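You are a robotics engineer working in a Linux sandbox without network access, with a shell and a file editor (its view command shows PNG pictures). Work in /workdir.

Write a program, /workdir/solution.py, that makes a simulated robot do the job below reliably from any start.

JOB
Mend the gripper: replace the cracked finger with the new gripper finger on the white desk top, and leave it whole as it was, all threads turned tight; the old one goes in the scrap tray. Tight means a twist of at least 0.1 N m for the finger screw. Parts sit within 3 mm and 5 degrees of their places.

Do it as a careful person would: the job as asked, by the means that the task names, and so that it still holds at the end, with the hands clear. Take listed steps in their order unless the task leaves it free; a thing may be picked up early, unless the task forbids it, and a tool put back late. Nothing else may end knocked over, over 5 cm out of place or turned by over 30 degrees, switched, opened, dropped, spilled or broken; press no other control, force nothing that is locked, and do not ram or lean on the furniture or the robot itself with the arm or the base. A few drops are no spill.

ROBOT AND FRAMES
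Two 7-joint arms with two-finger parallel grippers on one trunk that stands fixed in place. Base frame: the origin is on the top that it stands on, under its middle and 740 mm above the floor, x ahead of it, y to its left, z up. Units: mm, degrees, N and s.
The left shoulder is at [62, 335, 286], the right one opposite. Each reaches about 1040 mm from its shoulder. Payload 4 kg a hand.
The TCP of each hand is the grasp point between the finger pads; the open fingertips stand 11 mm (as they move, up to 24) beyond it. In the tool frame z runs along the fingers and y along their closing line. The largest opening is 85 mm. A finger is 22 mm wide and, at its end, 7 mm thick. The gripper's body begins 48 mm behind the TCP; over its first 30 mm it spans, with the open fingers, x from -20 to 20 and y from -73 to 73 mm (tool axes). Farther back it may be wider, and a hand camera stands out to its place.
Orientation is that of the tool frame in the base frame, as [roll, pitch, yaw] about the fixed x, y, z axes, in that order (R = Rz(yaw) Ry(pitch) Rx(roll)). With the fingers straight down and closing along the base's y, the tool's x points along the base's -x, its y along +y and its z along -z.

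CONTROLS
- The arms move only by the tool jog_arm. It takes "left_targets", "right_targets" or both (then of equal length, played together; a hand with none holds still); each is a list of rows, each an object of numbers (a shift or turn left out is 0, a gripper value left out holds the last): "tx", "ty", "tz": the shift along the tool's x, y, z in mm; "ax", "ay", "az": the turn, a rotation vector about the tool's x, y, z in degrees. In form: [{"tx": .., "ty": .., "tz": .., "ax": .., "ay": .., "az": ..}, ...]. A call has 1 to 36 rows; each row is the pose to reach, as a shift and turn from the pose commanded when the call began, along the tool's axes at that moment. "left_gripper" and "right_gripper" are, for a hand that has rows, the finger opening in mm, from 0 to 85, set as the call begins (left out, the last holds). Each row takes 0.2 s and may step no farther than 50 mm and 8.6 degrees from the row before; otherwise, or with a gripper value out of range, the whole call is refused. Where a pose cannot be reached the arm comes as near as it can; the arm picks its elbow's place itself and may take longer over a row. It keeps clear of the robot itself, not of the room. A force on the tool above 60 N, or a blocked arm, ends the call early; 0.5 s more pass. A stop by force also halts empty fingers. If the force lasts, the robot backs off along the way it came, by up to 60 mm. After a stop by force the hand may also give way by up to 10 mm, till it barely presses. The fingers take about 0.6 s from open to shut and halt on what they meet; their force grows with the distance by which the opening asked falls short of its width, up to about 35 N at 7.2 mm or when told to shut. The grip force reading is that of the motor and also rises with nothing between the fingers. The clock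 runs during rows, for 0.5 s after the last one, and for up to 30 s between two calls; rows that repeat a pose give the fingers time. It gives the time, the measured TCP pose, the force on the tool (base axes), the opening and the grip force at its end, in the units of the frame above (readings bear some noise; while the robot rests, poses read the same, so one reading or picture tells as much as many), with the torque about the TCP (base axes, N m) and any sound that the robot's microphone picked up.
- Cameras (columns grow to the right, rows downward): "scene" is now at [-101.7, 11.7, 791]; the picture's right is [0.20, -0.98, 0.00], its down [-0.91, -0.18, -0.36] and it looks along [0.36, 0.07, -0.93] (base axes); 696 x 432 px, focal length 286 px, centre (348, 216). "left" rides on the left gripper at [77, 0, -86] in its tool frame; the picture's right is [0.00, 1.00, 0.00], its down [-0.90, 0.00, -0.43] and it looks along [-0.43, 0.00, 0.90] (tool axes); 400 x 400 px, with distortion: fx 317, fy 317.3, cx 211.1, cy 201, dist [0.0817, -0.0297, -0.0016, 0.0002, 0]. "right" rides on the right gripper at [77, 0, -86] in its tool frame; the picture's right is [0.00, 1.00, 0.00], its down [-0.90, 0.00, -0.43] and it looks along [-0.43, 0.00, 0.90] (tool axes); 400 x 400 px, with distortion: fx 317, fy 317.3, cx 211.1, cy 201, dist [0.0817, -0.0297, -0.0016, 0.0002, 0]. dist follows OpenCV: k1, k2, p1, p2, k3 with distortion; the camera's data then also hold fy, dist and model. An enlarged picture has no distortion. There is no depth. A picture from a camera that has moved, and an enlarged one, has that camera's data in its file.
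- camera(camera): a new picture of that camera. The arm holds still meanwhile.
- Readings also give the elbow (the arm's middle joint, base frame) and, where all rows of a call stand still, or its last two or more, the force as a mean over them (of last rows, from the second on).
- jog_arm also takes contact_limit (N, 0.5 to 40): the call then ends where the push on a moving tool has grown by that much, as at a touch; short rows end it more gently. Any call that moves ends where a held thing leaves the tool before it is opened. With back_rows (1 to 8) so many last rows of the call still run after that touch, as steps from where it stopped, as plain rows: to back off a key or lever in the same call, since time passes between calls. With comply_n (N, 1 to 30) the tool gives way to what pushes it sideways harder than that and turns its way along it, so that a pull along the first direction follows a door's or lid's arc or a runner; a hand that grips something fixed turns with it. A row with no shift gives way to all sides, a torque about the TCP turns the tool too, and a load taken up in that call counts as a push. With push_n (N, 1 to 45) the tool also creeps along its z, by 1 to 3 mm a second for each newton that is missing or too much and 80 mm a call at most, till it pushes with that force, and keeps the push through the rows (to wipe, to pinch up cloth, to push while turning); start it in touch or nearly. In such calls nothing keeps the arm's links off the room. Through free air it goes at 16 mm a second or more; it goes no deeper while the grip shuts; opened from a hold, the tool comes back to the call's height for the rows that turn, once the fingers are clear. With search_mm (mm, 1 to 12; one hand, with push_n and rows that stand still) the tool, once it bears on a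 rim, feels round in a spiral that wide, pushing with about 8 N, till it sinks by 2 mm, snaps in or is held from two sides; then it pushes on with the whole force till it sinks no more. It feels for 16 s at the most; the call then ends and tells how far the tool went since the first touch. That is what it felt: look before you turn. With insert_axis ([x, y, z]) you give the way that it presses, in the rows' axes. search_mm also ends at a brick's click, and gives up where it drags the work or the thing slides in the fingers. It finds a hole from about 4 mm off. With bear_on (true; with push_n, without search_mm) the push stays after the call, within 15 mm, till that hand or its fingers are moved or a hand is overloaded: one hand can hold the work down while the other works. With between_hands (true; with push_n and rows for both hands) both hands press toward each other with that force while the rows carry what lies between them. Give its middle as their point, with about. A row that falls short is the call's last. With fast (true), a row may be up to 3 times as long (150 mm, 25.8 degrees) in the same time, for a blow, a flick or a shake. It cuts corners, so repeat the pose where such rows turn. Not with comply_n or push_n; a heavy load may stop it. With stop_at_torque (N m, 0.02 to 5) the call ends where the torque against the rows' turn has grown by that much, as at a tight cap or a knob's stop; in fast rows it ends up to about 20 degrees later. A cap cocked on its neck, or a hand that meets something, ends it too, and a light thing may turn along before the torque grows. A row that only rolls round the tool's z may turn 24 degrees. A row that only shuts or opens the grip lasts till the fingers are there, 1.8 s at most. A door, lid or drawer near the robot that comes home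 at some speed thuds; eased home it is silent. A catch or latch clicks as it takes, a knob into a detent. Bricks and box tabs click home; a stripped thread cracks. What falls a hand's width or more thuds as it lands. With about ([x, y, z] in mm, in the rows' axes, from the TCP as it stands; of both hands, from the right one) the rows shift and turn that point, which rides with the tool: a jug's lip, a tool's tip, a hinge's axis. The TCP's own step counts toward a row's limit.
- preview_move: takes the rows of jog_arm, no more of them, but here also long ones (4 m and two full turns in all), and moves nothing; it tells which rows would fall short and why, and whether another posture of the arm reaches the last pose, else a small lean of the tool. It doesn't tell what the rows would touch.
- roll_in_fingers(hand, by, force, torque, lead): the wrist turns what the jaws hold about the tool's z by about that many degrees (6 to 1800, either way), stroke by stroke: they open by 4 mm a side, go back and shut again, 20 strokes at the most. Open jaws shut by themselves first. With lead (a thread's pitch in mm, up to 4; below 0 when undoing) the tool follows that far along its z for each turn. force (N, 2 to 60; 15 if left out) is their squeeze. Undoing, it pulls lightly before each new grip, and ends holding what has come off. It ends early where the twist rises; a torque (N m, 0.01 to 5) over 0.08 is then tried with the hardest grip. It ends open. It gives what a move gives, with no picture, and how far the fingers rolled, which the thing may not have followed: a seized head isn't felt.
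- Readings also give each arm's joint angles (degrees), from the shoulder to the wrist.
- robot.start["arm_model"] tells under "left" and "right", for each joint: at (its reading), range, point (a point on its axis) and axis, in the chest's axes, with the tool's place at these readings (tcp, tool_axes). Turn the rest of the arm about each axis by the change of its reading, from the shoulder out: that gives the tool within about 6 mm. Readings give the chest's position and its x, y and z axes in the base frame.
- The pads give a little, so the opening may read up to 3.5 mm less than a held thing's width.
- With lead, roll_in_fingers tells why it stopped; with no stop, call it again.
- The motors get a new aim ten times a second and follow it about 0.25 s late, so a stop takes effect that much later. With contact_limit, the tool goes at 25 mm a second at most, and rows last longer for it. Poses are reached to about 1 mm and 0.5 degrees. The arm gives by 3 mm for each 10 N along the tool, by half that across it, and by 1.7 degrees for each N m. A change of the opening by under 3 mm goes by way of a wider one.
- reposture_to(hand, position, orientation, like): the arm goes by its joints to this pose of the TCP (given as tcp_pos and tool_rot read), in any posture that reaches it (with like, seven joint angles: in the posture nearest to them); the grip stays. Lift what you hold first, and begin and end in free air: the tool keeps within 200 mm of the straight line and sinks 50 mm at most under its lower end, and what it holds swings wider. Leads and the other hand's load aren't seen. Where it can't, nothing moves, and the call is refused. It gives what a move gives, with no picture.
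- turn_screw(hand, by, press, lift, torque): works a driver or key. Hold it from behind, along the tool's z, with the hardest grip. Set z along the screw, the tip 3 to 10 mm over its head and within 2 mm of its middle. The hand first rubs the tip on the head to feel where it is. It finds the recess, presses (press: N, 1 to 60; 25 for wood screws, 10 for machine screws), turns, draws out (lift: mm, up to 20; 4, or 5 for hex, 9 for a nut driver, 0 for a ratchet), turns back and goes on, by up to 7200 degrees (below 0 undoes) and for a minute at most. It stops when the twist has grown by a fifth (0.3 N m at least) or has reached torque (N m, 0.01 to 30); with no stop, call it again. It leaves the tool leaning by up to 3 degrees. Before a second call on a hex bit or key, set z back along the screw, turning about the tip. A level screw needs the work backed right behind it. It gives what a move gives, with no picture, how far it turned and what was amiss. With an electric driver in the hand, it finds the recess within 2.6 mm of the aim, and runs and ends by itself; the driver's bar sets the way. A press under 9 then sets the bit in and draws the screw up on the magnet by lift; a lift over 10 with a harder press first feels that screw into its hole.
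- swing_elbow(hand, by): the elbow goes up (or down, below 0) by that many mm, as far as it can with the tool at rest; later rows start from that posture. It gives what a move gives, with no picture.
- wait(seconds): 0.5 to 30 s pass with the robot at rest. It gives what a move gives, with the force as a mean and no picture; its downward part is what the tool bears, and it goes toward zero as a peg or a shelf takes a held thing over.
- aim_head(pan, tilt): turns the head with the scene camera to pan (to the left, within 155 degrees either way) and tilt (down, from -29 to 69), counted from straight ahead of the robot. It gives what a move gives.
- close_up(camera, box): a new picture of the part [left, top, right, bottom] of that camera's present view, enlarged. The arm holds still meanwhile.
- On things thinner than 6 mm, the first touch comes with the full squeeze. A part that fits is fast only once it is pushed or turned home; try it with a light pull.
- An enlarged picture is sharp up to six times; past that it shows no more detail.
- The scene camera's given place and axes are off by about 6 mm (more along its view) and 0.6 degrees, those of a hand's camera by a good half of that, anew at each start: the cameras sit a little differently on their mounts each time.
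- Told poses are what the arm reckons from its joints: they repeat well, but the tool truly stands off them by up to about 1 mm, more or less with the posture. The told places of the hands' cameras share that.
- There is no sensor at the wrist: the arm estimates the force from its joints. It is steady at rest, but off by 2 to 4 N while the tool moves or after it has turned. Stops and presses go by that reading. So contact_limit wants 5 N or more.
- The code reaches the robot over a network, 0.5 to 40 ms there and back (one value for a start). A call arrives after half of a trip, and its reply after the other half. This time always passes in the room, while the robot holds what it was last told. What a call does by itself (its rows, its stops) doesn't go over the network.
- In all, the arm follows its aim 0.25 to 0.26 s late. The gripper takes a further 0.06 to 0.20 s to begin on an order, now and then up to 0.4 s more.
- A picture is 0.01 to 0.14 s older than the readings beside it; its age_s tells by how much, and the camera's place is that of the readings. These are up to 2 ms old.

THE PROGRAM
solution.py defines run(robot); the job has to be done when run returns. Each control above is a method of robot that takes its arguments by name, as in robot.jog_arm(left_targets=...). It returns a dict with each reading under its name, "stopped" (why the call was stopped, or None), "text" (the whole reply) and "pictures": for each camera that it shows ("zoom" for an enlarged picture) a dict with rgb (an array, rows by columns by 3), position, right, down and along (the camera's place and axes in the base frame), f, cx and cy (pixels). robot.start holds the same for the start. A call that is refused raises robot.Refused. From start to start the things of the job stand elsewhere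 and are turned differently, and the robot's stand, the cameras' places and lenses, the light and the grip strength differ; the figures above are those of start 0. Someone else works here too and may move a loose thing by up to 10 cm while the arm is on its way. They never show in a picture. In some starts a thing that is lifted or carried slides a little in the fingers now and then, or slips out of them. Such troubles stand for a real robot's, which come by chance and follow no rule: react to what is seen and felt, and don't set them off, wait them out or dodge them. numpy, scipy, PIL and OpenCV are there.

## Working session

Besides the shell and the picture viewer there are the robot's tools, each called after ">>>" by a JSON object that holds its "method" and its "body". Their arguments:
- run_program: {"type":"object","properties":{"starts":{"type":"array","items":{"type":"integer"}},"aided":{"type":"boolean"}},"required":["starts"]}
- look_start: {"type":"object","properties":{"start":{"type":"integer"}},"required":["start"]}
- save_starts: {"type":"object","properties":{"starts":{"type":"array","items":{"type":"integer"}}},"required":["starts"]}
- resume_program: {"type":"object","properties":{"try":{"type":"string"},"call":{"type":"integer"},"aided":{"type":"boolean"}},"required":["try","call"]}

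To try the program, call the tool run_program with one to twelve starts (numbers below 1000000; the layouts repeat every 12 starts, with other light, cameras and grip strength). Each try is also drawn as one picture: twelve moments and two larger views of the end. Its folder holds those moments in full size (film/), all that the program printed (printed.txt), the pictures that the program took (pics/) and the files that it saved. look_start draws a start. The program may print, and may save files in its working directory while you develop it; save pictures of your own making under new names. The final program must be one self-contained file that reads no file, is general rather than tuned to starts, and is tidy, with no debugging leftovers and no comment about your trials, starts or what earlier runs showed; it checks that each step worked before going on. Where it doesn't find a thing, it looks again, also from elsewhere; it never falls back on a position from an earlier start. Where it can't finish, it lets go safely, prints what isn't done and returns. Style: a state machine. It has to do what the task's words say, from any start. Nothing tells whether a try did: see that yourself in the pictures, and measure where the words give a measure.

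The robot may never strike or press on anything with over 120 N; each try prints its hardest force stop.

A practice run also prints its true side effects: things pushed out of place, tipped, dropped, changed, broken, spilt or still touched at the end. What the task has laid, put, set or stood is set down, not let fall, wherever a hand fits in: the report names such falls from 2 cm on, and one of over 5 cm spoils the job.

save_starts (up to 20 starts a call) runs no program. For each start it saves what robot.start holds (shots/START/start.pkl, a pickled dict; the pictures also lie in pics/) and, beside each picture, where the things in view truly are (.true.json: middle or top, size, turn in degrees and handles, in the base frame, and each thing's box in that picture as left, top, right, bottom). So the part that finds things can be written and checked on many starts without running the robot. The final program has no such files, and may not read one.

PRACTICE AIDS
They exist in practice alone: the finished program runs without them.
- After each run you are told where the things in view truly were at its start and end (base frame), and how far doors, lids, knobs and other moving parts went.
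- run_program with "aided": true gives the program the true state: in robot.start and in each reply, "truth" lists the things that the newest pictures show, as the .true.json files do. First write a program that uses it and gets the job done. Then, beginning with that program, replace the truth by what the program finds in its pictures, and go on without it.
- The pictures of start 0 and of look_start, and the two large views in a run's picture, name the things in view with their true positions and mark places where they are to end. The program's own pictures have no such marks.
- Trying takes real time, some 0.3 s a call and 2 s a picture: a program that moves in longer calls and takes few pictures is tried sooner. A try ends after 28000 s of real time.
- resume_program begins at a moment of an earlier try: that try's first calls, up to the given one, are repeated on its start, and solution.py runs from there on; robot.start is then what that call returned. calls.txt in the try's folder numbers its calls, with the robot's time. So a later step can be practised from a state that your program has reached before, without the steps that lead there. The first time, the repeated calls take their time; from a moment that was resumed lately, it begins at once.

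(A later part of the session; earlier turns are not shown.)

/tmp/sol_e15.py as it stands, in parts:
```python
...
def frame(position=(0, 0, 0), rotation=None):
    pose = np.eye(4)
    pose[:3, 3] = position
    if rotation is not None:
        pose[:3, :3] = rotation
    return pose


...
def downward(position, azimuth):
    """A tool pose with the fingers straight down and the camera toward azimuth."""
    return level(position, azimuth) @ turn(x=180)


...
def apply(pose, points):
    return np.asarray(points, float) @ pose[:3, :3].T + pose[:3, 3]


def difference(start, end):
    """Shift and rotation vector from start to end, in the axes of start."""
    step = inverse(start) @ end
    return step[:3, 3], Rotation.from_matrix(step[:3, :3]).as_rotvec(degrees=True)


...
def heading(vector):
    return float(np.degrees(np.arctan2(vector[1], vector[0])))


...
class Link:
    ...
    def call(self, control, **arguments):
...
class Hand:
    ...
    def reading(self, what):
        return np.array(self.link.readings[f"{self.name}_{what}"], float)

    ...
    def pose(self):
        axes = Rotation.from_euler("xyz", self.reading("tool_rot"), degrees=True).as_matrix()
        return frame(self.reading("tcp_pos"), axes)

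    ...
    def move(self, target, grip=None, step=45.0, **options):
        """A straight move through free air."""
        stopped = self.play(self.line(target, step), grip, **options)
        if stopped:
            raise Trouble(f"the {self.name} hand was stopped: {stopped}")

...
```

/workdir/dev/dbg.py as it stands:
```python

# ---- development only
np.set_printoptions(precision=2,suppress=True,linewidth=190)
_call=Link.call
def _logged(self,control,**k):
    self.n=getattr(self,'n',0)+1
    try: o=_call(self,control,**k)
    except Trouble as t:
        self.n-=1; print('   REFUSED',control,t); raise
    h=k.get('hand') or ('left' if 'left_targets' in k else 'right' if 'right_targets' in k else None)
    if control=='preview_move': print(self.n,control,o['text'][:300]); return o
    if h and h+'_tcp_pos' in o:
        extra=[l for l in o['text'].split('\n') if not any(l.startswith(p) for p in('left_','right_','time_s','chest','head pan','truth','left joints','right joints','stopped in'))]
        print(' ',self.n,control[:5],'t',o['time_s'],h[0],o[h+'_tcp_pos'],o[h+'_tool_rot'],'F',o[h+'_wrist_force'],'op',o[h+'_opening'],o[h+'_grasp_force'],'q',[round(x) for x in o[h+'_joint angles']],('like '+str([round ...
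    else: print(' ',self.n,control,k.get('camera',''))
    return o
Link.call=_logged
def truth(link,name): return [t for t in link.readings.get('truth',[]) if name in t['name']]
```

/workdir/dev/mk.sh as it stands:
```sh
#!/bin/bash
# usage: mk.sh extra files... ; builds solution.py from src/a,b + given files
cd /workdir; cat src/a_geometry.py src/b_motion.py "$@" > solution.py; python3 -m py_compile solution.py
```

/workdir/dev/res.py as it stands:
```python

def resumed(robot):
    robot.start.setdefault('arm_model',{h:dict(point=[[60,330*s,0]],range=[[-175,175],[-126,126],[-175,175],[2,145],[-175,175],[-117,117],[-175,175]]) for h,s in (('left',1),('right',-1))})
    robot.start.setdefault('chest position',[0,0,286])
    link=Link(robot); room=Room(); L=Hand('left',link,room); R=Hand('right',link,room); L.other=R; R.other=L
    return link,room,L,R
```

View /tmp/m.png

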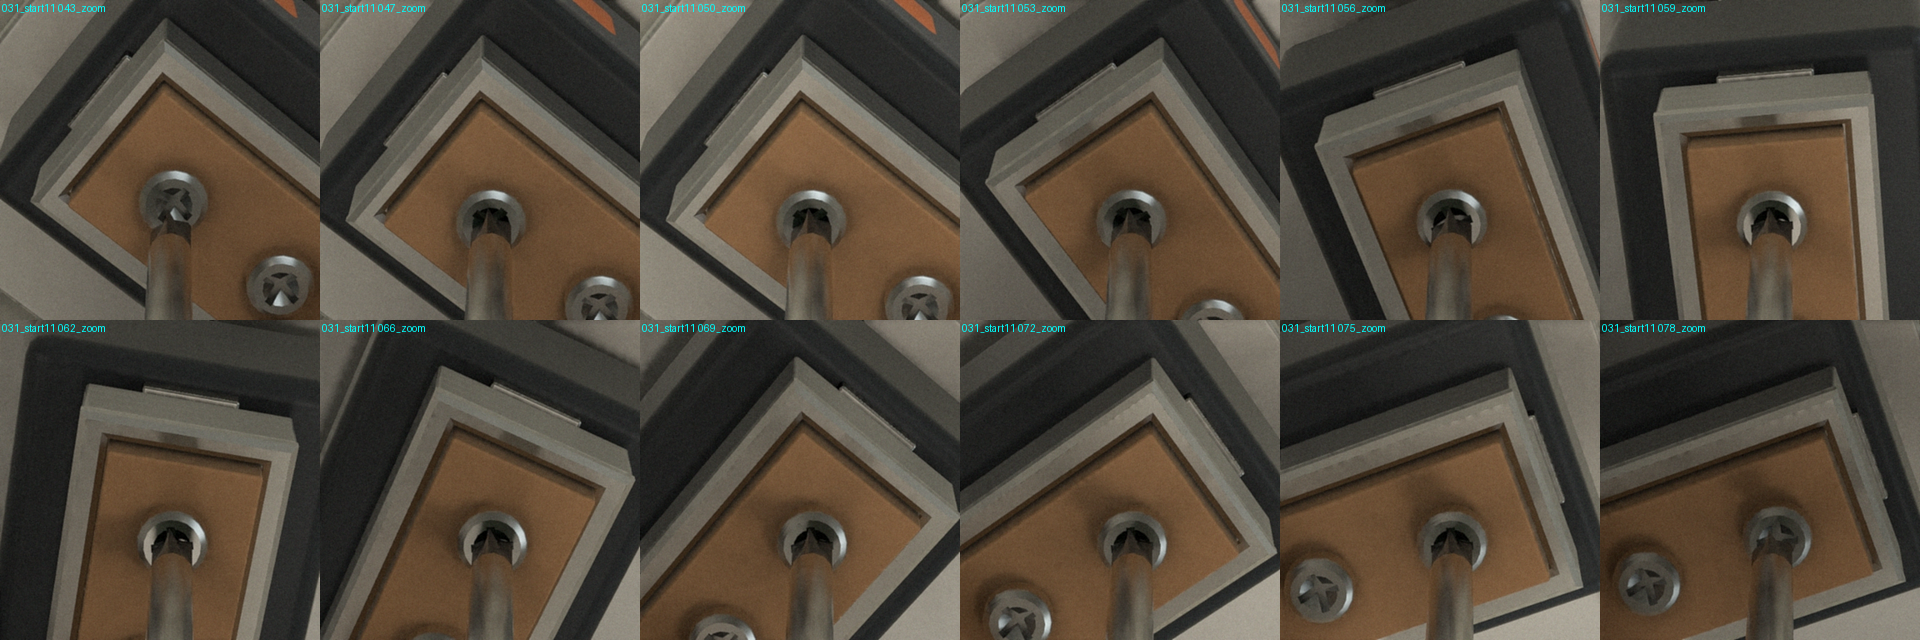

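```bash
cd /workdir
cat > dev/e18.py <<'E'

def run(robot):
    link,room,L,R=resumed(robot)
    B=L if L.pose[2,3]<350 else R
    tip=np.array([-8.0,-0.2,155.6]); S=(110,89); az=90
    def over(h,a): return downward((S[0],S[1],h),az+a)@frame(-tip)
    def look(): 
        link.call('camera',camera=B.name); print('   tip',link.readings['time_s'],apply(B.pose,tip),round(heading(B.pose[:3,0])),B.reading('wrist_force'),B.reading('wrist_torque'),B.reading('joint angles').round(),[(t['centre'],t['yaw'],t['tilt']) for t in truth(link,'finger screw') if t['centre'][1]>80])
    def rows(L,**k):
        base=B.aim@frame(tip); rr=[]
        for h,a in L:
            rr.append(dict(zip(("tx", "ty", "tz", "ax", "ay", "az"), map(float, np.round(np.r_[difference(base, over(h,a)@frame(tip))],4)))))
        o=link.call('jog_arm',**{B.name+'_targets':rr},about=tip.tolist(),**k); B.aim=B.pose if o['stopped'] else over(*L[-1]); return o['stopped']
    B.move(over(93,0)); B.move(over(89,-50)); look()
    z=83
    for i in range(20):
        rows([(z-2.5,-50),(z-2.5,-42),(z-2.5,-19),(z-2.5,4),(z-2.5,27),(z-2.5,50)]); look(); z=apply(B.pose,tip)[2]
        rows([(z+5,50),(z+5,50),(z+5,30),(z+5,10),(z+5,-10),(z+5,-30),(z+5,-50)])
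    rows([(z+5,a) for a in (-30,-10,10,30,50)])
    for i in range(24):
        rows([(z-3,50)])
        st=rows([(z-3,a) for a in (42,19,-4,-27,-50)],stop_at_torque=0.35); look(); z=apply(B.pose,tip)[2]; a=heading(B.pose[:3,0])-az
        print('   tip stop',st)
        B.move(over(z+5,a)); rows([(z+5,x) for x in np.linspace(a,50,6)])
E
dev/mk.sh dev/dbg.py dev/res.py dev/e18.py
```

```text
(no output)
```

>>> {"method": "resume_program", "body": {"try": "runs/028_start11", "call": 29, "aided": true}}

```text
start 11: the program crashed; ended at 73 s after 4 calls; force stops 0; side effects: gr driver is still touched; picture: runs/032_start11/film.png
truly, at the start (base frame, mm): gripper finger middle [222.0, -95.0, 35.0], turned -131.0 degrees; gripper finger middle [110.0, -29.0, 109.0], turned -90.0 degrees; cracked finger middle [110.0, 69.0, 109.0], turned 90.0 degrees; scrap tray top [53.0, -170.0, 4.0], turned 95.0 degrees; screw holder middle [244.0, 67.0, 7.0], turned 103.0 degrees; cross screwdriver middle [226.0, 225.0, 15.0], turned 161.0 degrees
truly, at the end (base frame, mm): gripper finger middle [222.0, -95.0, 35.0], turned -131.0 degrees; gripper finger middle [110.0, -29.0, 109.0], turned -90.0 degrees; finger screw middle [110.0, -49.0, 77.0], turned 90.0 degrees; finger screw middle [110.0, 67.0, 77.0], turned 90.0 degrees; finger screw middle [110.0, 89.0, 77.0], turned 90.0 degrees; cracked finger middle [110.0, 69.0, 109.0], turned 90.0 degrees; scrap tray top [53.0, -170.0, 4.0], turned 95.0 degrees; cross screwdriver middle [116.0, 94.0, 191.0], turned 117.0 degrees; screw holder middle [244.0, 67.0, 7.0], turned 103.0 degrees; leaflet middle [-179.0, 32.0, 133.0], turned 90.0 degrees; scrap tray middle [53.0, -170.0, 14.0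], turned 95.0 degrees
  1 jog_a t 71.1 r [109.5, 96.6, 248.3] [179.9, 0.0, 89.7] F [2.0, -2.5, 1.4] op 32.8 42.8 q [82, 20, -2, 94, 1, 67, 6]   
  2 jog_a t 73.0 r [116.3, 93.4, 244.5] [-179.9, 0.1, 39.7] F [-1.2, -1.5, 0.7] op 32.8 42.5 q [87, 19, 6, 95, -2, 66, -40]   
  3 camera right
   tip 73.0 [109.63  88.48  88.91] 40 [-1.2 -1.5  0.7] [ 0.22 -0.48 -0.28] [ 87.  19.   6.  95.  -2.  66. -40.] [([110.0, 89.0, 77.0], 90.0, 0)]
   REFUSED jog_arm jog_arm was refused: row 3 steps farther than a row can; nothing moved
Traceback (most recent call last):
  File "solution.py", line 432, in run
    rows([(z-2.5,-50),(z-2.5,-42),(z-2.5,-19),(z-2.5,4),(z-2.5,27),(z-2.5,50)]); look(); z=apply(B.pose,tip)[2]
    ~~~~^^^^^^^^^^^^^^^^^^^^^^^^^^^^^^^^^^^^^^^^^^^^^^^^^^^^^^^^^^^^^^^^^^^^^^^
  File "solution.py", line 428, in rows
    o=link.call('jog_arm',**{B.name+'_targets':rr},about=tip.tolist(),**k); B.aim=B.pose if o['stopped'] else over(*L[-1]); return o['stopped']
  File "solution.py", line 398, in _logged
    try: o=_call(self,control,**k)
           ~~~~~^^^^^^^^^^^^^^^^^^
  File "solution.py", line 228, in call
    raise Refusal(f"{control} was refused: {refusal}") from None
<run_path>.Refusal: jog_arm was refused: row 3 steps farther than a row can; nothing moved
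```

```bash
cd /workdir; grep "tip\|REFUS" runs/032_start11/printed.txt | grep -v "stop None"| cut -c1-190
```

```text
   tip 73.0 [109.63  88.48  88.91] 40 [-1.2 -1.5  0.7] [ 0.22 -0.48 -0.28] [ 87.  19.   6.  95.  -2.  66. -40.] [([110.0, 89.0, 77.0], 90.0, 0)]
   REFUSED jog_arm jog_arm was refused: row 3 steps farther than a row can; nothing moved
    rows([(z-2.5,-50),(z-2.5,-42),(z-2.5,-19),(z-2.5,4),(z-2.5,27),(z-2.5,50)]); look(); z=apply(B.pose,tip)[2]
    o=link.call('jog_arm',**{B.name+'_targets':rr},about=tip.tolist(),**k); B.aim=B.pose if o['stopped'] else over(*L[-1]); return o['stopped']
```

```bash
cd /workdir; sed -i 's/about=tip.tolist(),/about=tip.tolist(),fast=True,/' dev/e18.py; dev/mk.sh dev/dbg.py dev/res.py dev/e18.py
```

```text
(no output)
```

>>> {"method": "resume_program", "body": {"try": "runs/028_start11", "call": 29, "aided": true}}

```text
start 11: the program ran to its end; ended at 293 s after 184 calls; force stops 0; side effects: gr driver is still touched; picture: runs/033_start11/film.png
truly, at the start (base frame, mm): gripper finger middle [222.0, -95.0, 35.0], turned -131.0 degrees; gripper finger middle [110.0, -29.0, 109.0], turned -90.0 degrees; cracked finger middle [110.0, 69.0, 109.0], turned 90.0 degrees; scrap tray top [53.0, -170.0, 4.0], turned 95.0 degrees; screw holder middle [244.0, 67.0, 7.0], turned 103.0 degrees; cross screwdriver middle [226.0, 225.0, 15.0], turned 161.0 degrees
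truly, at the end (base frame, mm): gripper finger middle [222.0, -95.0, 35.0], turned -131.0 degrees; gripper finger middle [110.0, -29.0, 109.0], turned -90.0 degrees; finger screw middle [110.0, -49.0, 77.0], turned 90.0 degrees; finger screw middle [110.0, 67.0, 77.0], turned 90.0 degrees; finger screw middle [110.0, 89.0, 77.0], turned 164.0 degrees; cracked finger middle [110.0, 69.0, 109.0], turned 90.0 degrees; scrap tray top [53.0, -170.0, 4.0], turned 95.0 degrees; cross screwdriver middle [105.0, 94.0, 191.0], turned 124.0 degrees; screw holder middle [244.0, 67.0, 7.0], turned 103.0 degrees; leaflet middle [-179.0, 32.0, 133.0], turned 90.0 degrees; scrap tray middle [53.0, -170.0, 14.0], turned 95.0 degrees
 4 (right hand): the torque grew by the amount asked; the commanded pose is now the measured one 
  172 camera right
   tip 279.6 [108.88  90.15  83.22] 93 [-4.9  0.7 -2.9] [ 0.   -0.97  0.12] [85. 20.  3. 94. -2. 65. 11.] [([110.0, 89.0, 77.0], 179.0, 0)]
   tip stop stopped in row 4 (right hand): the torque grew by the amount asked; the commanded pose is now the measured one
  173 jog_a t 280.3 r [110.2, 97.5, 244.0] [179.9, 0.1, 92.8] F [-5.0, 1.8, -3.3] op 31.5 42.9 q [85, 20, 3, 94, -1, 66, 10]   
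  174 jog_a t 282.0 r [103.0, 94.1, 243.9] [179.7, 0.2, 140.0] F [-0.5, 0.4, 1.1] op 31.5 42.7 q [78, 20, -8, 95, 3, 66, 53]   
  175 jog_a t 282.8 r [103.9, 94.9, 239.8] [-179.7, -0.1, 139.9] F [-3.6, -0.4, 9.8] op 31.5 42.4 q [78, 20, -8, 95, 3, 65, 53]   
  176 jog_a t 285.0 r [113.7, 97.1, 238.8] [-179.2, -0.1, 79.3] F [-2.6, 0.1, -3.6] op 31.5 42.9 q [108, 22, 36, 96, -15, 67, 11]  STOP stopped in row 5 (right hand): the torque grew by the amount asked; the commanded pose is now the measured one 
  177 camera right
   tip 285.0 [109.93  89.95  83.2 ] 79 [-2.6  0.1 -3.6] [-0.17 -0.47  0.12] [108.  22.  36.  96. -15.  67.  11.] [([110.0, 89.0, 77.0], 167.0, 0)]
   tip stop stopped in row 5 (right hand): the torque grew by the amount asked; the commanded pose is now the measured one
  178 jog_a t 285.7 r [111.4, 96.7, 243.5] [179.6, 0.2, 79.3] F [-1.5, -0.3, -4.9] op 31.5 42.6 q [109, 22, 36, 95, -13, 68, 10]   
  179 jog_a t 287.4 r [103.4, 94.5, 243.5] [179.8, 0.2, 139.9] F [2.0, -0.6, -1.2] op 31.5 43.1 q [101, 20, 22, 96, -8, 66, 64]   
  180 jog_a t 288.2 r [102.9, 94.8, 239.8] [180.0, 0.0, 139.7] F [0.3, -1.9, 7.5] op 31.5 43.1 q [100, 20, 22, 96, -8, 66, 64]   
  181 jog_a t 290.4 r [113.7, 96.8, 238.8] [-179.8, -0.2, 69.4] F [-5.4, 2.4, -3.6] op 31.5 43.1 q [128, 34, 72, 96, -33, 75, 20]  STOP stopped in row 4 (right hand): the torque grew by the amount asked; the commanded pose is now the measured one 
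  182 camera right
   tip 290.4 [110.38  90.08  83.17] 69 [-5.4  2.4 -3.6] [-0.14 -0.92  0.49] [128.  34.  72.  96. -33.  75.  20.] [([110.0, 89.0, 77.0], 164.0, 0)]
   tip stop stopped in row 4 (right hand): the torque grew by the amount asked; the commanded pose is now the measured one
  183 jog_a t 291.2 r [113.3, 96.0, 243.4] [-179.9, -0.2, 69.4] F [-4.3, 0.7, -6.0] op 31.5 43.1 q [128, 33, 73, 96, -33, 75, 20]   
  184 jog_a t 292.9 r [105.0, 93.4, 244.4] [-180.0, -0.3, 140.2] F [0.5, 0.3, -1.3] op 31.5 42.9 q [107, 21, 32, 96, -12, 67, 69]
```

```bash
cd /workdir; grep "tip\|REFUS" runs/033_start11/printed.txt | grep -v "stop None"| cut -c1-190
```

```text
   tip 73.0 [109.63  88.48  88.91] 40 [-1.2 -1.5  0.7] [ 0.22 -0.48 -0.28] [ 87.  19.   6.  95.  -2.  66. -40.] [([110.0, 89.0, 77.0], 90.0, 0)]
   tip 75.1 [109.11  89.19  83.36] 140 [ 4.3 -3.4  8.4] [ 0.68  0.74 -0.23] [ 43.  34. -65.  94.  32.  73.  26.] [([110.0, 89.0, 78.0], 145.0, 0)]
   tip 79.3 [109.05  89.13  83.39] 140 [ 3.9 -4.4 10.6] [ 0.56  0.53 -0.4 ] [ 44.  33. -63.  94.  31.  72.  26.] [([110.0, 89.0, 78.0], -123.0, 0)]
   tip 83.6 [109.43  88.86  83.92] 140 [ 4.1 -3.7 12.1] [ 0.25  0.34 -0.35] [ 45.  32. -61.  94.  30.  72.  28.] [([110.0, 89.0, 78.0], -31.0, 0)]
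   tip 87.8 [109.08  88.78  84.15] 140 [ 4.  -3.2  8.3] [ 0.3   0.48 -0.19] [ 45.  31. -60.  94.  28.  71.  29.] [([110.0, 89.0, 78.0], 58.0, 0)]
   tip 92.1 [109.65  88.4   84.31] 140 [ 2.8 -3.8 10.5] [ 0.15  0.35 -0.35] [ 46.  31. -58.  94.  28.  71.  29.] [([110.0, 89.0, 79.0], 149.0, 0)]
   tip 96.3 [109.42  88.8   84.61] 140 [ 4.2 -4.1 10.6] [ 0.36  0.46 -0.29] [ 47.  30. -57.  94.  27.  70.  30.] [([110.0, 89.0, 79.0], -121.0, 0)]
   tip 100.7 [109.47  88.74  84.83] 140 [ 5.  -3.6  9.7] [ 0.18  0.75 -0.37] [ 48.  30. -55.  94.  26.  70.  31.] [([110.0, 89.0, 79.0], -31.0, 0)]
   tip 104.9 [109.61  88.66  85.19] 140 [ 2.8 -3.3 11. ] [ 0.28  0.26 -0.16] [ 49.  29. -53.  94.  24.  70.  33.] [([110.0, 89.0, 79.0], 58.0, 0)]
   tip 109.2 [109.33  88.95  85.59] 140 [ 4.2 -3.7  8.2] [ 0.38  0.38 -0.38] [ 49.  28. -52.  94.  23.  69.  33.] [([110.0, 89.0, 80.0], 146.0, 0)]
   tip 113.6 [109.67  88.71  85.87] 140 [ 3.6 -4.3  7.8] [ 0.24  0.56 -0.41] [ 50.  28. -50.  94.  22.  69.  34.] [([110.0, 89.0, 80.0], -126.0, 0)]
   tip 117.9 [109.65  88.59  86.13] 140 [ 4.6 -4.4  9.4] [ 0.79  0.5  -0.1 ] [ 52.  27. -48.  93.  21.  69.  35.] [([110.0, 89.0, 80.0], -32.0, 0)]
   tip 122.2 [109.46  88.55  86.49] 140 [ 3.8 -3.5  8.5] [ 0.36  0.53 -0.39] [ 52.  26. -47.  94.  20.  68.  36.] [([110.0, 89.0, 80.0], 58.0, 0)]
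   tip 126.5 [109.26  88.45  86.69] 140 [ 3.6 -3.9  8.7] [ 0.43  0.6  -0.13] [ 53.  26. -46.  94.  20.  68.  37.] [([110.0, 89.0, 81.0], 147.0, 0)]
   tip 130.8 [109.38  88.04  87.19] 140 [ 4.9 -4.6  9.1] [ 0.34  0.6  -0.25] [ 54.  26. -43.  94.  18.  68.  38.] [([110.0, 89.0, 81.0], -120.0, 0)]
   tip 135.4 [109.43  88.42  87.06] 140 [ 2.9 -3.2  7.7] [ 0.46  0.24 -0.3 ] [ 54.  25. -42.  94.  18.  68.  39.] [([110.0, 89.0, 81.0], -33.0, 0)]
   tip 139.7 [109.23  88.72  87.57] 140 [ 6.2 -2.4  8.2] [ 0.13  0.9  -0.35] [ 55.  24. -41.  94.  17.  68.  39.] [([110.0, 89.0, 81.0], 60.0, 0)]
   tip 144.0 [109.16  88.82  87.87] 140 [ 2.8 -3.   8.2] [ 0.23  0.35 -0.33] [ 57.  24. -39.  94.  16.  67.  40.] [([110.0, 89.0, 82.0], 148.0, 0)]
   tip 148.6 [109.3   88.74  88.07] 140 [ 3.5 -3.3  8.6] [ 0.28  0.33 -0.37] [ 57.  24. -38.  94.  15.  67.  41.] [([110.0, 89.0, 82.0], -122.0, 0)]
   tip 152.9 [109.81  88.71  88.1 ] 140 [ 4.1 -3.5  8. ] [ 0.47  0.61 -0.35] [ 59.  23. -36.  94.  15.  67.  41.] [([110.0, 89.0, 82.0], -30.0, 0)]
   tip 157.3 [109.72  88.92  88.1 ] 140 [ 4.1 -3.7  7.5] [ 0.42  0.51 -0.24] [ 60.  23. -35.  94.  14.  67.  42.] [([110.0, 89.0, 82.0], 56.0, 0)]
   tip 164.4 [110.35  89.54  87.98] 47 [-4.5  4.3 -3.7] [-0.72 -1.03  0.3 ] [106.  21.  33.  96. -12.  66. -23.] [([110.0, 89.0, 82.0], -38.0, 0)]
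   tip stop stopped in row 5 (right hand): the torque grew by the amount asked; the commanded pose is now the measured one
   tip 169.6 [110.24  89.6   87.59] 40 [-5.2  2.4  1.2] [-0.42 -1.21  0.1 ] [106.  21.  33.  96. -12.  67. -30.] [([110.0, 89.0, 81.0], -137.0, 0)]
   tip 175.6 [110.85  89.69  87.41] 54 [-5.1  1.1 -3.8] [-0.17 -0.76  0.17] [ 97.  20.  20.  95.  -8.  66. -21.] [([110.0, 89.0, 81.0], 146.0, 0)]
   tip stop stopped in row 5 (right hand): the torque grew by the amount asked; the commanded pose is now the measured one
   tip 181.1 [111.29  89.31  87.16] 40 [-4.8  3.   1.8] [-0.7  -0.99 -0.07] [ 98.  20.  22.  95.  -7.  66. -35.] [([110.0, 89.0, 81.0], 47.0, 0)]
   tip 187.1 [110.93  89.37  86.99] 40 [-3.6  2.3 -0.5] [-0.83 -0.99  0.15] [ 97.  20.  20.  95.  -7.  66. -35.] [([110.0, 89.0, 81.0], -47.0, 0)]
   tip 193.0 [111.63  89.22  86.77] 40 [-5.2  3.1  1.8] [-0.72 -0.97  0.1 ] [ 96.  20.  19.  95.  -7.  66. -35.] [([110.0, 89.0, 80.0], -137.0, 0)]
   tip 198.9 [111.55  89.33  86.37] 40 [-6.8  2.2 -1. ] [-0.53 -1.31  0.21] [ 95.  20.  17.  95.  -6.  66. -36.] [([110.0, 89.0, 80.0], 133.0, 0)]
   tip 204.2 [110.92  89.32  86.06] 40 [-5.3  1.5  0.2] [-0.33 -1.26  0.22] [ 94.  20.  16.  95.  -6.  66. -37.] [([110.0, 89.0, 80.0], 42.0, 0)]
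   tip 209.5 [111.13  89.3   85.96] 40 [-4.4  2.   0.6] [-0.42 -1.1   0.1 ] [ 93.  20.  15.  95.  -5.  65. -37.] [([110.0, 89.0, 80.0], -48.0, 0)]
   tip 214.8 [110.76  89.94  85.69] 40 [-6.1  2.7  0.2] [-0.71 -1.19  0.2 ] [ 92.  20.  13.  95.  -5.  66. -37.] [([110.0, 89.0, 79.0], -138.0, 0)]
   tip 220.8 [110.77  90.4   85.55] 62 [-6.6  1.  -6.1] [-0.12 -1.23  0.37] [ 79.  20.  -5.  95.   2.  65. -23.] [([110.0, 89.0, 79.0], 152.0, 0)]
   tip stop stopped in row 5 (right hand): the torque grew by the amount asked; the commanded pose is now the measured one
   tip 226.1 [110.43  89.89  85.23] 40 [-5.4  4.9  1.3] [-0.96 -1.14  0.16] [ 88.  20.   9.  95.  -4.  66. -39.] [([110.0, 89.0, 79.0], 48.0, 0)]
   tip 231.8 [111.03  89.74  84.86] 40 [-5.2  2.4 -3.9] [-0.33 -0.73  0.3 ] [ 88.  20.   7.  95.  -2.  65. -40.] [([110.0, 89.0, 79.0], -52.0, 0)]
   tip stop stopped in row 5 (right hand): the torque grew by the amount asked; the commanded pose is now the measured one
   tip 237.6 [111.02  89.94  84.28] 51 [-4.5  3.  -5.5] [-0.65 -1.02  0.28] [ 80.  20.  -2.  95.   1.  65. -32.] [([110.0, 89.0, 78.0], -131.0, 0)]
   tip stop stopped in row 5 (right hand): the torque grew by the amount asked; the commanded pose is now the measured one
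   tip 242.9 [110.6   89.83  83.96] 40 [-4.9  2.3  1.6] [-0.59 -1.29  0.18] [ 81.  20.  -2.  95.   1.  65. -43.] [([110.0, 89.0, 78.0], 130.0, 0)]
   tip 248.3 [110.53  89.84  83.66] 40 [-4.2  2.1  0.6] [-0.64 -0.83  0.01] [ 80.  20.  -3.  95.   1.  65. -44.] [([110.0, 89.0, 78.0], 38.0, 0)]
   tip 254.1 [109.91  90.56  83.62] 70 [-5.   2.8 -1.6] [-0.3  -0.83  0.09] [ 63.  23. -28.  94.  11.  66. -23.] [([110.0, 89.0, 78.0], -23.0, 0)]
   tip stop stopped in row 5 (right hand): the torque grew by the amount asked; the commanded pose is now the measured one
   tip 259.2 [110.92  90.3   83.56] 40 [-5.1  2.2  0.8] [-0.09 -0.99  0.14] [ 98.  20.  21.  96.  -8.  65. -34.] [([110.0, 89.0, 78.0], -51.0, 0)]
   tip 265.3 [110.63  90.57  83.45] 42 [-4.1  2.3 -4.7] [-0.3  -0.9   0.21] [ 96.  20.  20.  97.  -7.  64. -33.] [([110.0, 89.0, 77.0], -133.0, 0)]
   tip stop stopped in row 5 (right hand): the torque grew by the amount asked; the commanded pose is now the measured one
   tip 269.9 [108.5   90.19  83.26] 117 [-0.6  1.5 -2.6] [-0.21 -0.2  -0.22] [ 54.  26. -42.  94.  18.  68.  17.] [([110.0, 89.0, 77.0], -157.0, 0)]
   tip stop stopped in row 3 (right hand): the torque grew by the amount asked; the commanded pose is now the measured one
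   tip 274.7 [109.05  90.18  83.23] 101 [-2.4 -0.1 -1.2] [-0.26 -0.51  0.06] [ 68.  22. -21.  94.   9.  66.   9.] [([110.0, 89.0, 77.0], -164.0, 0)]
   tip stop stopped in row 3 (right hand): the torque grew by the amount asked; the commanded pose is now the measured one
   tip 279.6 [108.88  90.15  83.22] 93 [-4.9  0.7 -2.9] [ 0.   -0.97  0.12] [85. 20.  3. 94. -2. 65. 11.] [([110.0, 89.0, 77.0], 179.0, 0)]
   tip stop stopped in row 4 (right hand): the torque grew by the amount asked; the commanded pose is now the measured one
   tip 285.0 [109.93  89.95  83.2 ] 79 [-2.6  0.1 -3.6] [-0.17 -0.47  0.12] [108.  22.  36.  96. -15.  67.  11.] [([110.0, 89.0, 77.0], 167.0, 0)]
   tip stop stopped in row 5 (right hand): the torque grew by the amount asked; the commanded pose is now the measured one
   tip 290.4 [110.38  90.08  83.17] 69 [-5.4  2.4 -3.6] [-0.14 -0.92  0.49] [128.  34.  72.  96. -33.  75.  20.] [([110.0, 89.0, 77.0], 164.0, 0)]
   tip stop stopped in row 4 (right hand): the torque grew by the amount asked; the commanded pose is now the measured one
```

```bash
cd /workdir
cat > dev/e19.py <<'E'

def run(robot):
    link,room,L,R=resumed(robot)
    B=L if L.pose[2,3]<350 else R
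    tip=np.array([-8.0,-0.2,155.6]); S=(110,89); az=90
    def over(h,a): return downward((S[0],S[1],h),az+a)@frame(-tip)
    def look(n=6): 
        T=[]
        for i in range(n): link.call('wait',seconds=0.5); T.append(B.reading('wrist_torque')[2])
        link.call('camera',camera=B.name); print('   tip',apply(B.pose,tip),round(heading(B.pose[:3,0]),1),B.reading('wrist_force'),'T %.2f %.2f'%(np.mean(T),np.std(T)),B.opening,[t['yaw'] for t in truth(link,'finger screw') if t['centre'][1]>80])
    B.move(over(93,0)); B.move(over(89,25)); look(); B.move(over(80,25)); look()
    for a in range(20,-75,-5):
        B.move(over(80,a)); look()
E
dev/mk.sh dev/dbg.py dev/res.py dev/e19.py
```

```text
(no output)
```

>>> {"method": "resume_program", "body": {"try": "runs/028_start11", "call": 29, "aided": true}}

```text
start 11: the program ran to its end; ended at 216 s after 169 calls; force stops 0; side effects: gr driver is still touched; picture: runs/034_start11/film.png
truly, at the start (base frame, mm): gripper finger middle [222.0, -95.0, 35.0], turned -131.0 degrees; gripper finger middle [110.0, -29.0, 109.0], turned -90.0 degrees; cracked finger middle [110.0, 69.0, 109.0], turned 90.0 degrees; scrap tray top [53.0, -170.0, 4.0], turned 95.0 degrees; screw holder middle [244.0, 67.0, 7.0], turned 103.0 degrees; cross screwdriver middle [226.0, 225.0, 15.0], turned 161.0 degrees
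truly, at the end (base frame, mm): gripper finger middle [222.0, -95.0, 35.0], turned -131.0 degrees; gripper finger middle [110.0, -29.0, 109.0], turned -90.0 degrees; finger screw middle [110.0, -27.0, 77.0], turned 90.0 degrees; finger screw middle [110.0, -49.0, 77.0], turned 90.0 degrees; finger screw middle [110.0, 67.0, 77.0], turned 90.0 degrees; finger screw middle [110.0, 89.0, 77.0], turned 36.0 degrees; cracked finger middle [110.0, 69.0, 109.0], turned 90.0 degrees; scrap tray top [53.0, -170.0, 4.0], turned 95.0 degrees; cross screwdriver middle [118.0, 93.0, 185.0], turned 47.0 degrees; screw holder middle [244.0, 67.0, 7.0], turned 103.0 degrees; leaflet middle [-179.0, 32.0, 133.0], turned 90.0 degrees; scrap tray middle [53.0, -170.0, 14.0], turned 95.0 degrees
3 wait 
  104 wait 
  105 camera right
   tip [110.41  90.69  83.25] 60.4 [-0.4 -2.2  6. ] T -0.16 0.04 32.8 [75.0]
  106 jog_a t 161.7 r [114.9, 96.0, 238.6] [-180.0, -0.4, 55.5] F [-0.5, -2.0, 5.8] op 32.8 42.9 q [86, 20, 5, 95, -2, 65, -25]   
  107 wait 
  108 wait 
  109 wait 
  110 wait 
  111 wait 
  112 wait 
  113 camera right
   tip [110.89  90.44  82.85] 55.2 [-0.4 -2.4  5.5] T -0.19 0.05 32.8 [70.0]
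  114 jog_a t 168.6 r [115.3, 95.5, 238.8] [180.0, -0.4, 50.7] F [0.0, -2.2, 4.7] op 32.8 43.0 q [87, 20, 6, 96, -2, 64, -30]   
  115 wait 
  116 wait 
  117 wait 
  118 wait 
  119 wait 
  120 wait 
  121 camera right
   tip [110.73  90.47  83.15] 50.4 [-0.6 -2.1  4.9] T 0.11 0.05 32.8 [65.0]
  122 jog_a t 175.4 r [116.0, 95.5, 238.7] [179.9, -0.3, 45.6] F [-1.2, -1.1, 5.6] op 32.8 42.9 q [88, 20, 7, 95, -2, 65, -34]   
  123 wait 
  124 wait 
  125 wait 
  126 wait 
  127 wait 
  128 wait 
  129 camera right
   tip [110.72  90.63  82.97] 45.2 [-0.7 -2.4  5.1] T 0.23 0.02 32.8 [60.0]
  130 jog_a t 182.3 r [117.1, 94.8, 238.8] [-179.8, -0.2, 40.8] F [-0.3, -2.1, 4.3] op 32.8 43.0 q [88, 20, 8, 96, -3, 65, -38]   
  131 wait 
  132 wait 
  133 wait 
  134 wait 
  135 wait 
  136 wait 
  137 camera right
   tip [111.15  90.7   83.16] 40.5 [-0.5 -2.   4.1] T 0.43 0.01 32.8 [56.0]
  138 jog_a t 189.2 r [117.6, 94.0, 238.5] [-179.7, -0.2, 35.8] F [-0.8, -1.5, 4.8] op 32.8 43.1 q [88, 20, 9, 96, -3, 64, -43]   
  139 wait 
  140 wait 
  141 wait 
  142 wait 
  143 wait 
  144 wait 
  145 camera right
   tip [110.94  90.5   82.88] 35.5 [-0.4 -1.7  4.7] T 0.41 0.02 32.8 [51.0]
  146 jog_a t 196.0 r [117.7, 93.9, 238.5] [180.0, -0.2, 31.0] F [-0.8, -1.2, 5.5] op 32.8 42.5 q [89, 20, 10, 96, -3, 65, -48]   
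  147 wait 
  148 wait 
  149 wait 
  150 wait 
  151 wait 
  152 wait 
  153 camera right
   tip [110.82  90.35  82.89] 30.8 [-0.5 -0.7  5.2] T 0.27 0.02 32.8 [46.0]
  154 jog_a t 202.9 r [118.2, 93.2, 238.7] [-179.9, -0.1, 26.2] F [-0.5, -1.2, 4.5] op 32.8 42.9 q [90, 20, 10, 96, -4, 65, -52]   
  155 wait 
  156 wait 
  157 wait 
  158 wait 
  159 wait 
  160 wait 
  161 camera right
   tip [111.13  90.37  83.09] 25.7 [-0.8 -1.5  5.1] T 0.39 0.08 32.8 [41.0]
  162 jog_a t 209.8 r [118.2, 92.5, 238.6] [-179.9, -0.3, 21.4] F [-0.6, -2.1, 5.5] op 32.8 43.0 q [90, 20, 11, 96, -4, 65, -57]   
  163 wait 
  164 wait 
  165 wait 
  166 wait 
  167 wait 
  168 wait 
  169 camera right
   tip [111.35  90.12  82.97] 20.6 [-1.6 -1.4  4.8] T 0.53 0.14 32.8 [36.0]
```

```bash
cd /workdir; grep "tip\|REFUS\|sound\|crack" runs/034_start11/printed.txt | cut -c1-190
```

```text
   tip [109.67  89.1   88.79] 114.5 [ 2.7 -3.8  2.8] T -0.29 0.01 32.8 [90.0]
   tip [109.4   89.96  84.07] 114.5 [ 2.  -4.6 10.9] T -0.24 0.01 32.8 [90.0]
   tip [109.27  90.18  84.06] 110.0 [ 1.  -3.4  8.3] T -0.11 0.01 32.8 [90.0]
   tip [109.38  90.27  84.05] 104.9 [ 0.1 -2.9  9.4] T -0.04 0.03 32.8 [90.0]
   tip [109.58  90.41  84.15] 100.1 [ 1.7 -3.7 10. ] T -0.15 0.02 32.8 [90.0]
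   tip [109.61  90.28  83.97] 94.9 [ 1.3 -2.4  8.9] T -0.32 0.04 32.8 [90.0]
   tip [109.89  90.14  83.97] 89.9 [ 0.4 -1.3  7.5] T -0.32 0.02 32.8 [90.0]
   tip [109.84  90.51  83.05] 84.8 [ 0.7 -2.   7.1] T -0.25 0.01 32.8 [91.0]
   tip [110.12  90.28  83.05] 79.9 [ 0.9 -1.9  5.1] T -0.12 0.01 32.8 [91.0]
   tip [109.8   90.38  83.16] 75.1 [ 0.  -1.3  5.2] T -0.09 0.01 32.8 [90.0]
   tip [110.02  90.17  83.07] 70.0 [-0.2  0.1  6.2] T -0.03 0.01 32.8 [85.0]
   tip [110.2   90.5   83.26] 65.1 [ 0.1 -0.6  5.9] T -0.13 0.02 32.8 [80.0]
   tip [110.41  90.69  83.25] 60.4 [-0.4 -2.2  6. ] T -0.16 0.04 32.8 [75.0]
   tip [110.89  90.44  82.85] 55.2 [-0.4 -2.4  5.5] T -0.19 0.05 32.8 [70.0]
   tip [110.73  90.47  83.15] 50.4 [-0.6 -2.1  4.9] T 0.11 0.05 32.8 [65.0]
   tip [110.72  90.63  82.97] 45.2 [-0.7 -2.4  5.1] T 0.23 0.02 32.8 [60.0]
   tip [111.15  90.7   83.16] 40.5 [-0.5 -2.   4.1] T 0.43 0.01 32.8 [56.0]
   tip [110.94  90.5   82.88] 35.5 [-0.4 -1.7  4.7] T 0.41 0.02 32.8 [51.0]
   tip [110.82  90.35  82.89] 30.8 [-0.5 -0.7  5.2] T 0.27 0.02 32.8 [46.0]
   tip [111.13  90.37  83.09] 25.7 [-0.8 -1.5  5.1] T 0.39 0.08 32.8 [41.0]
   tip [111.35  90.12  82.97] 20.6 [-1.6 -1.4  4.8] T 0.53 0.14 32.8 [36.0]
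```

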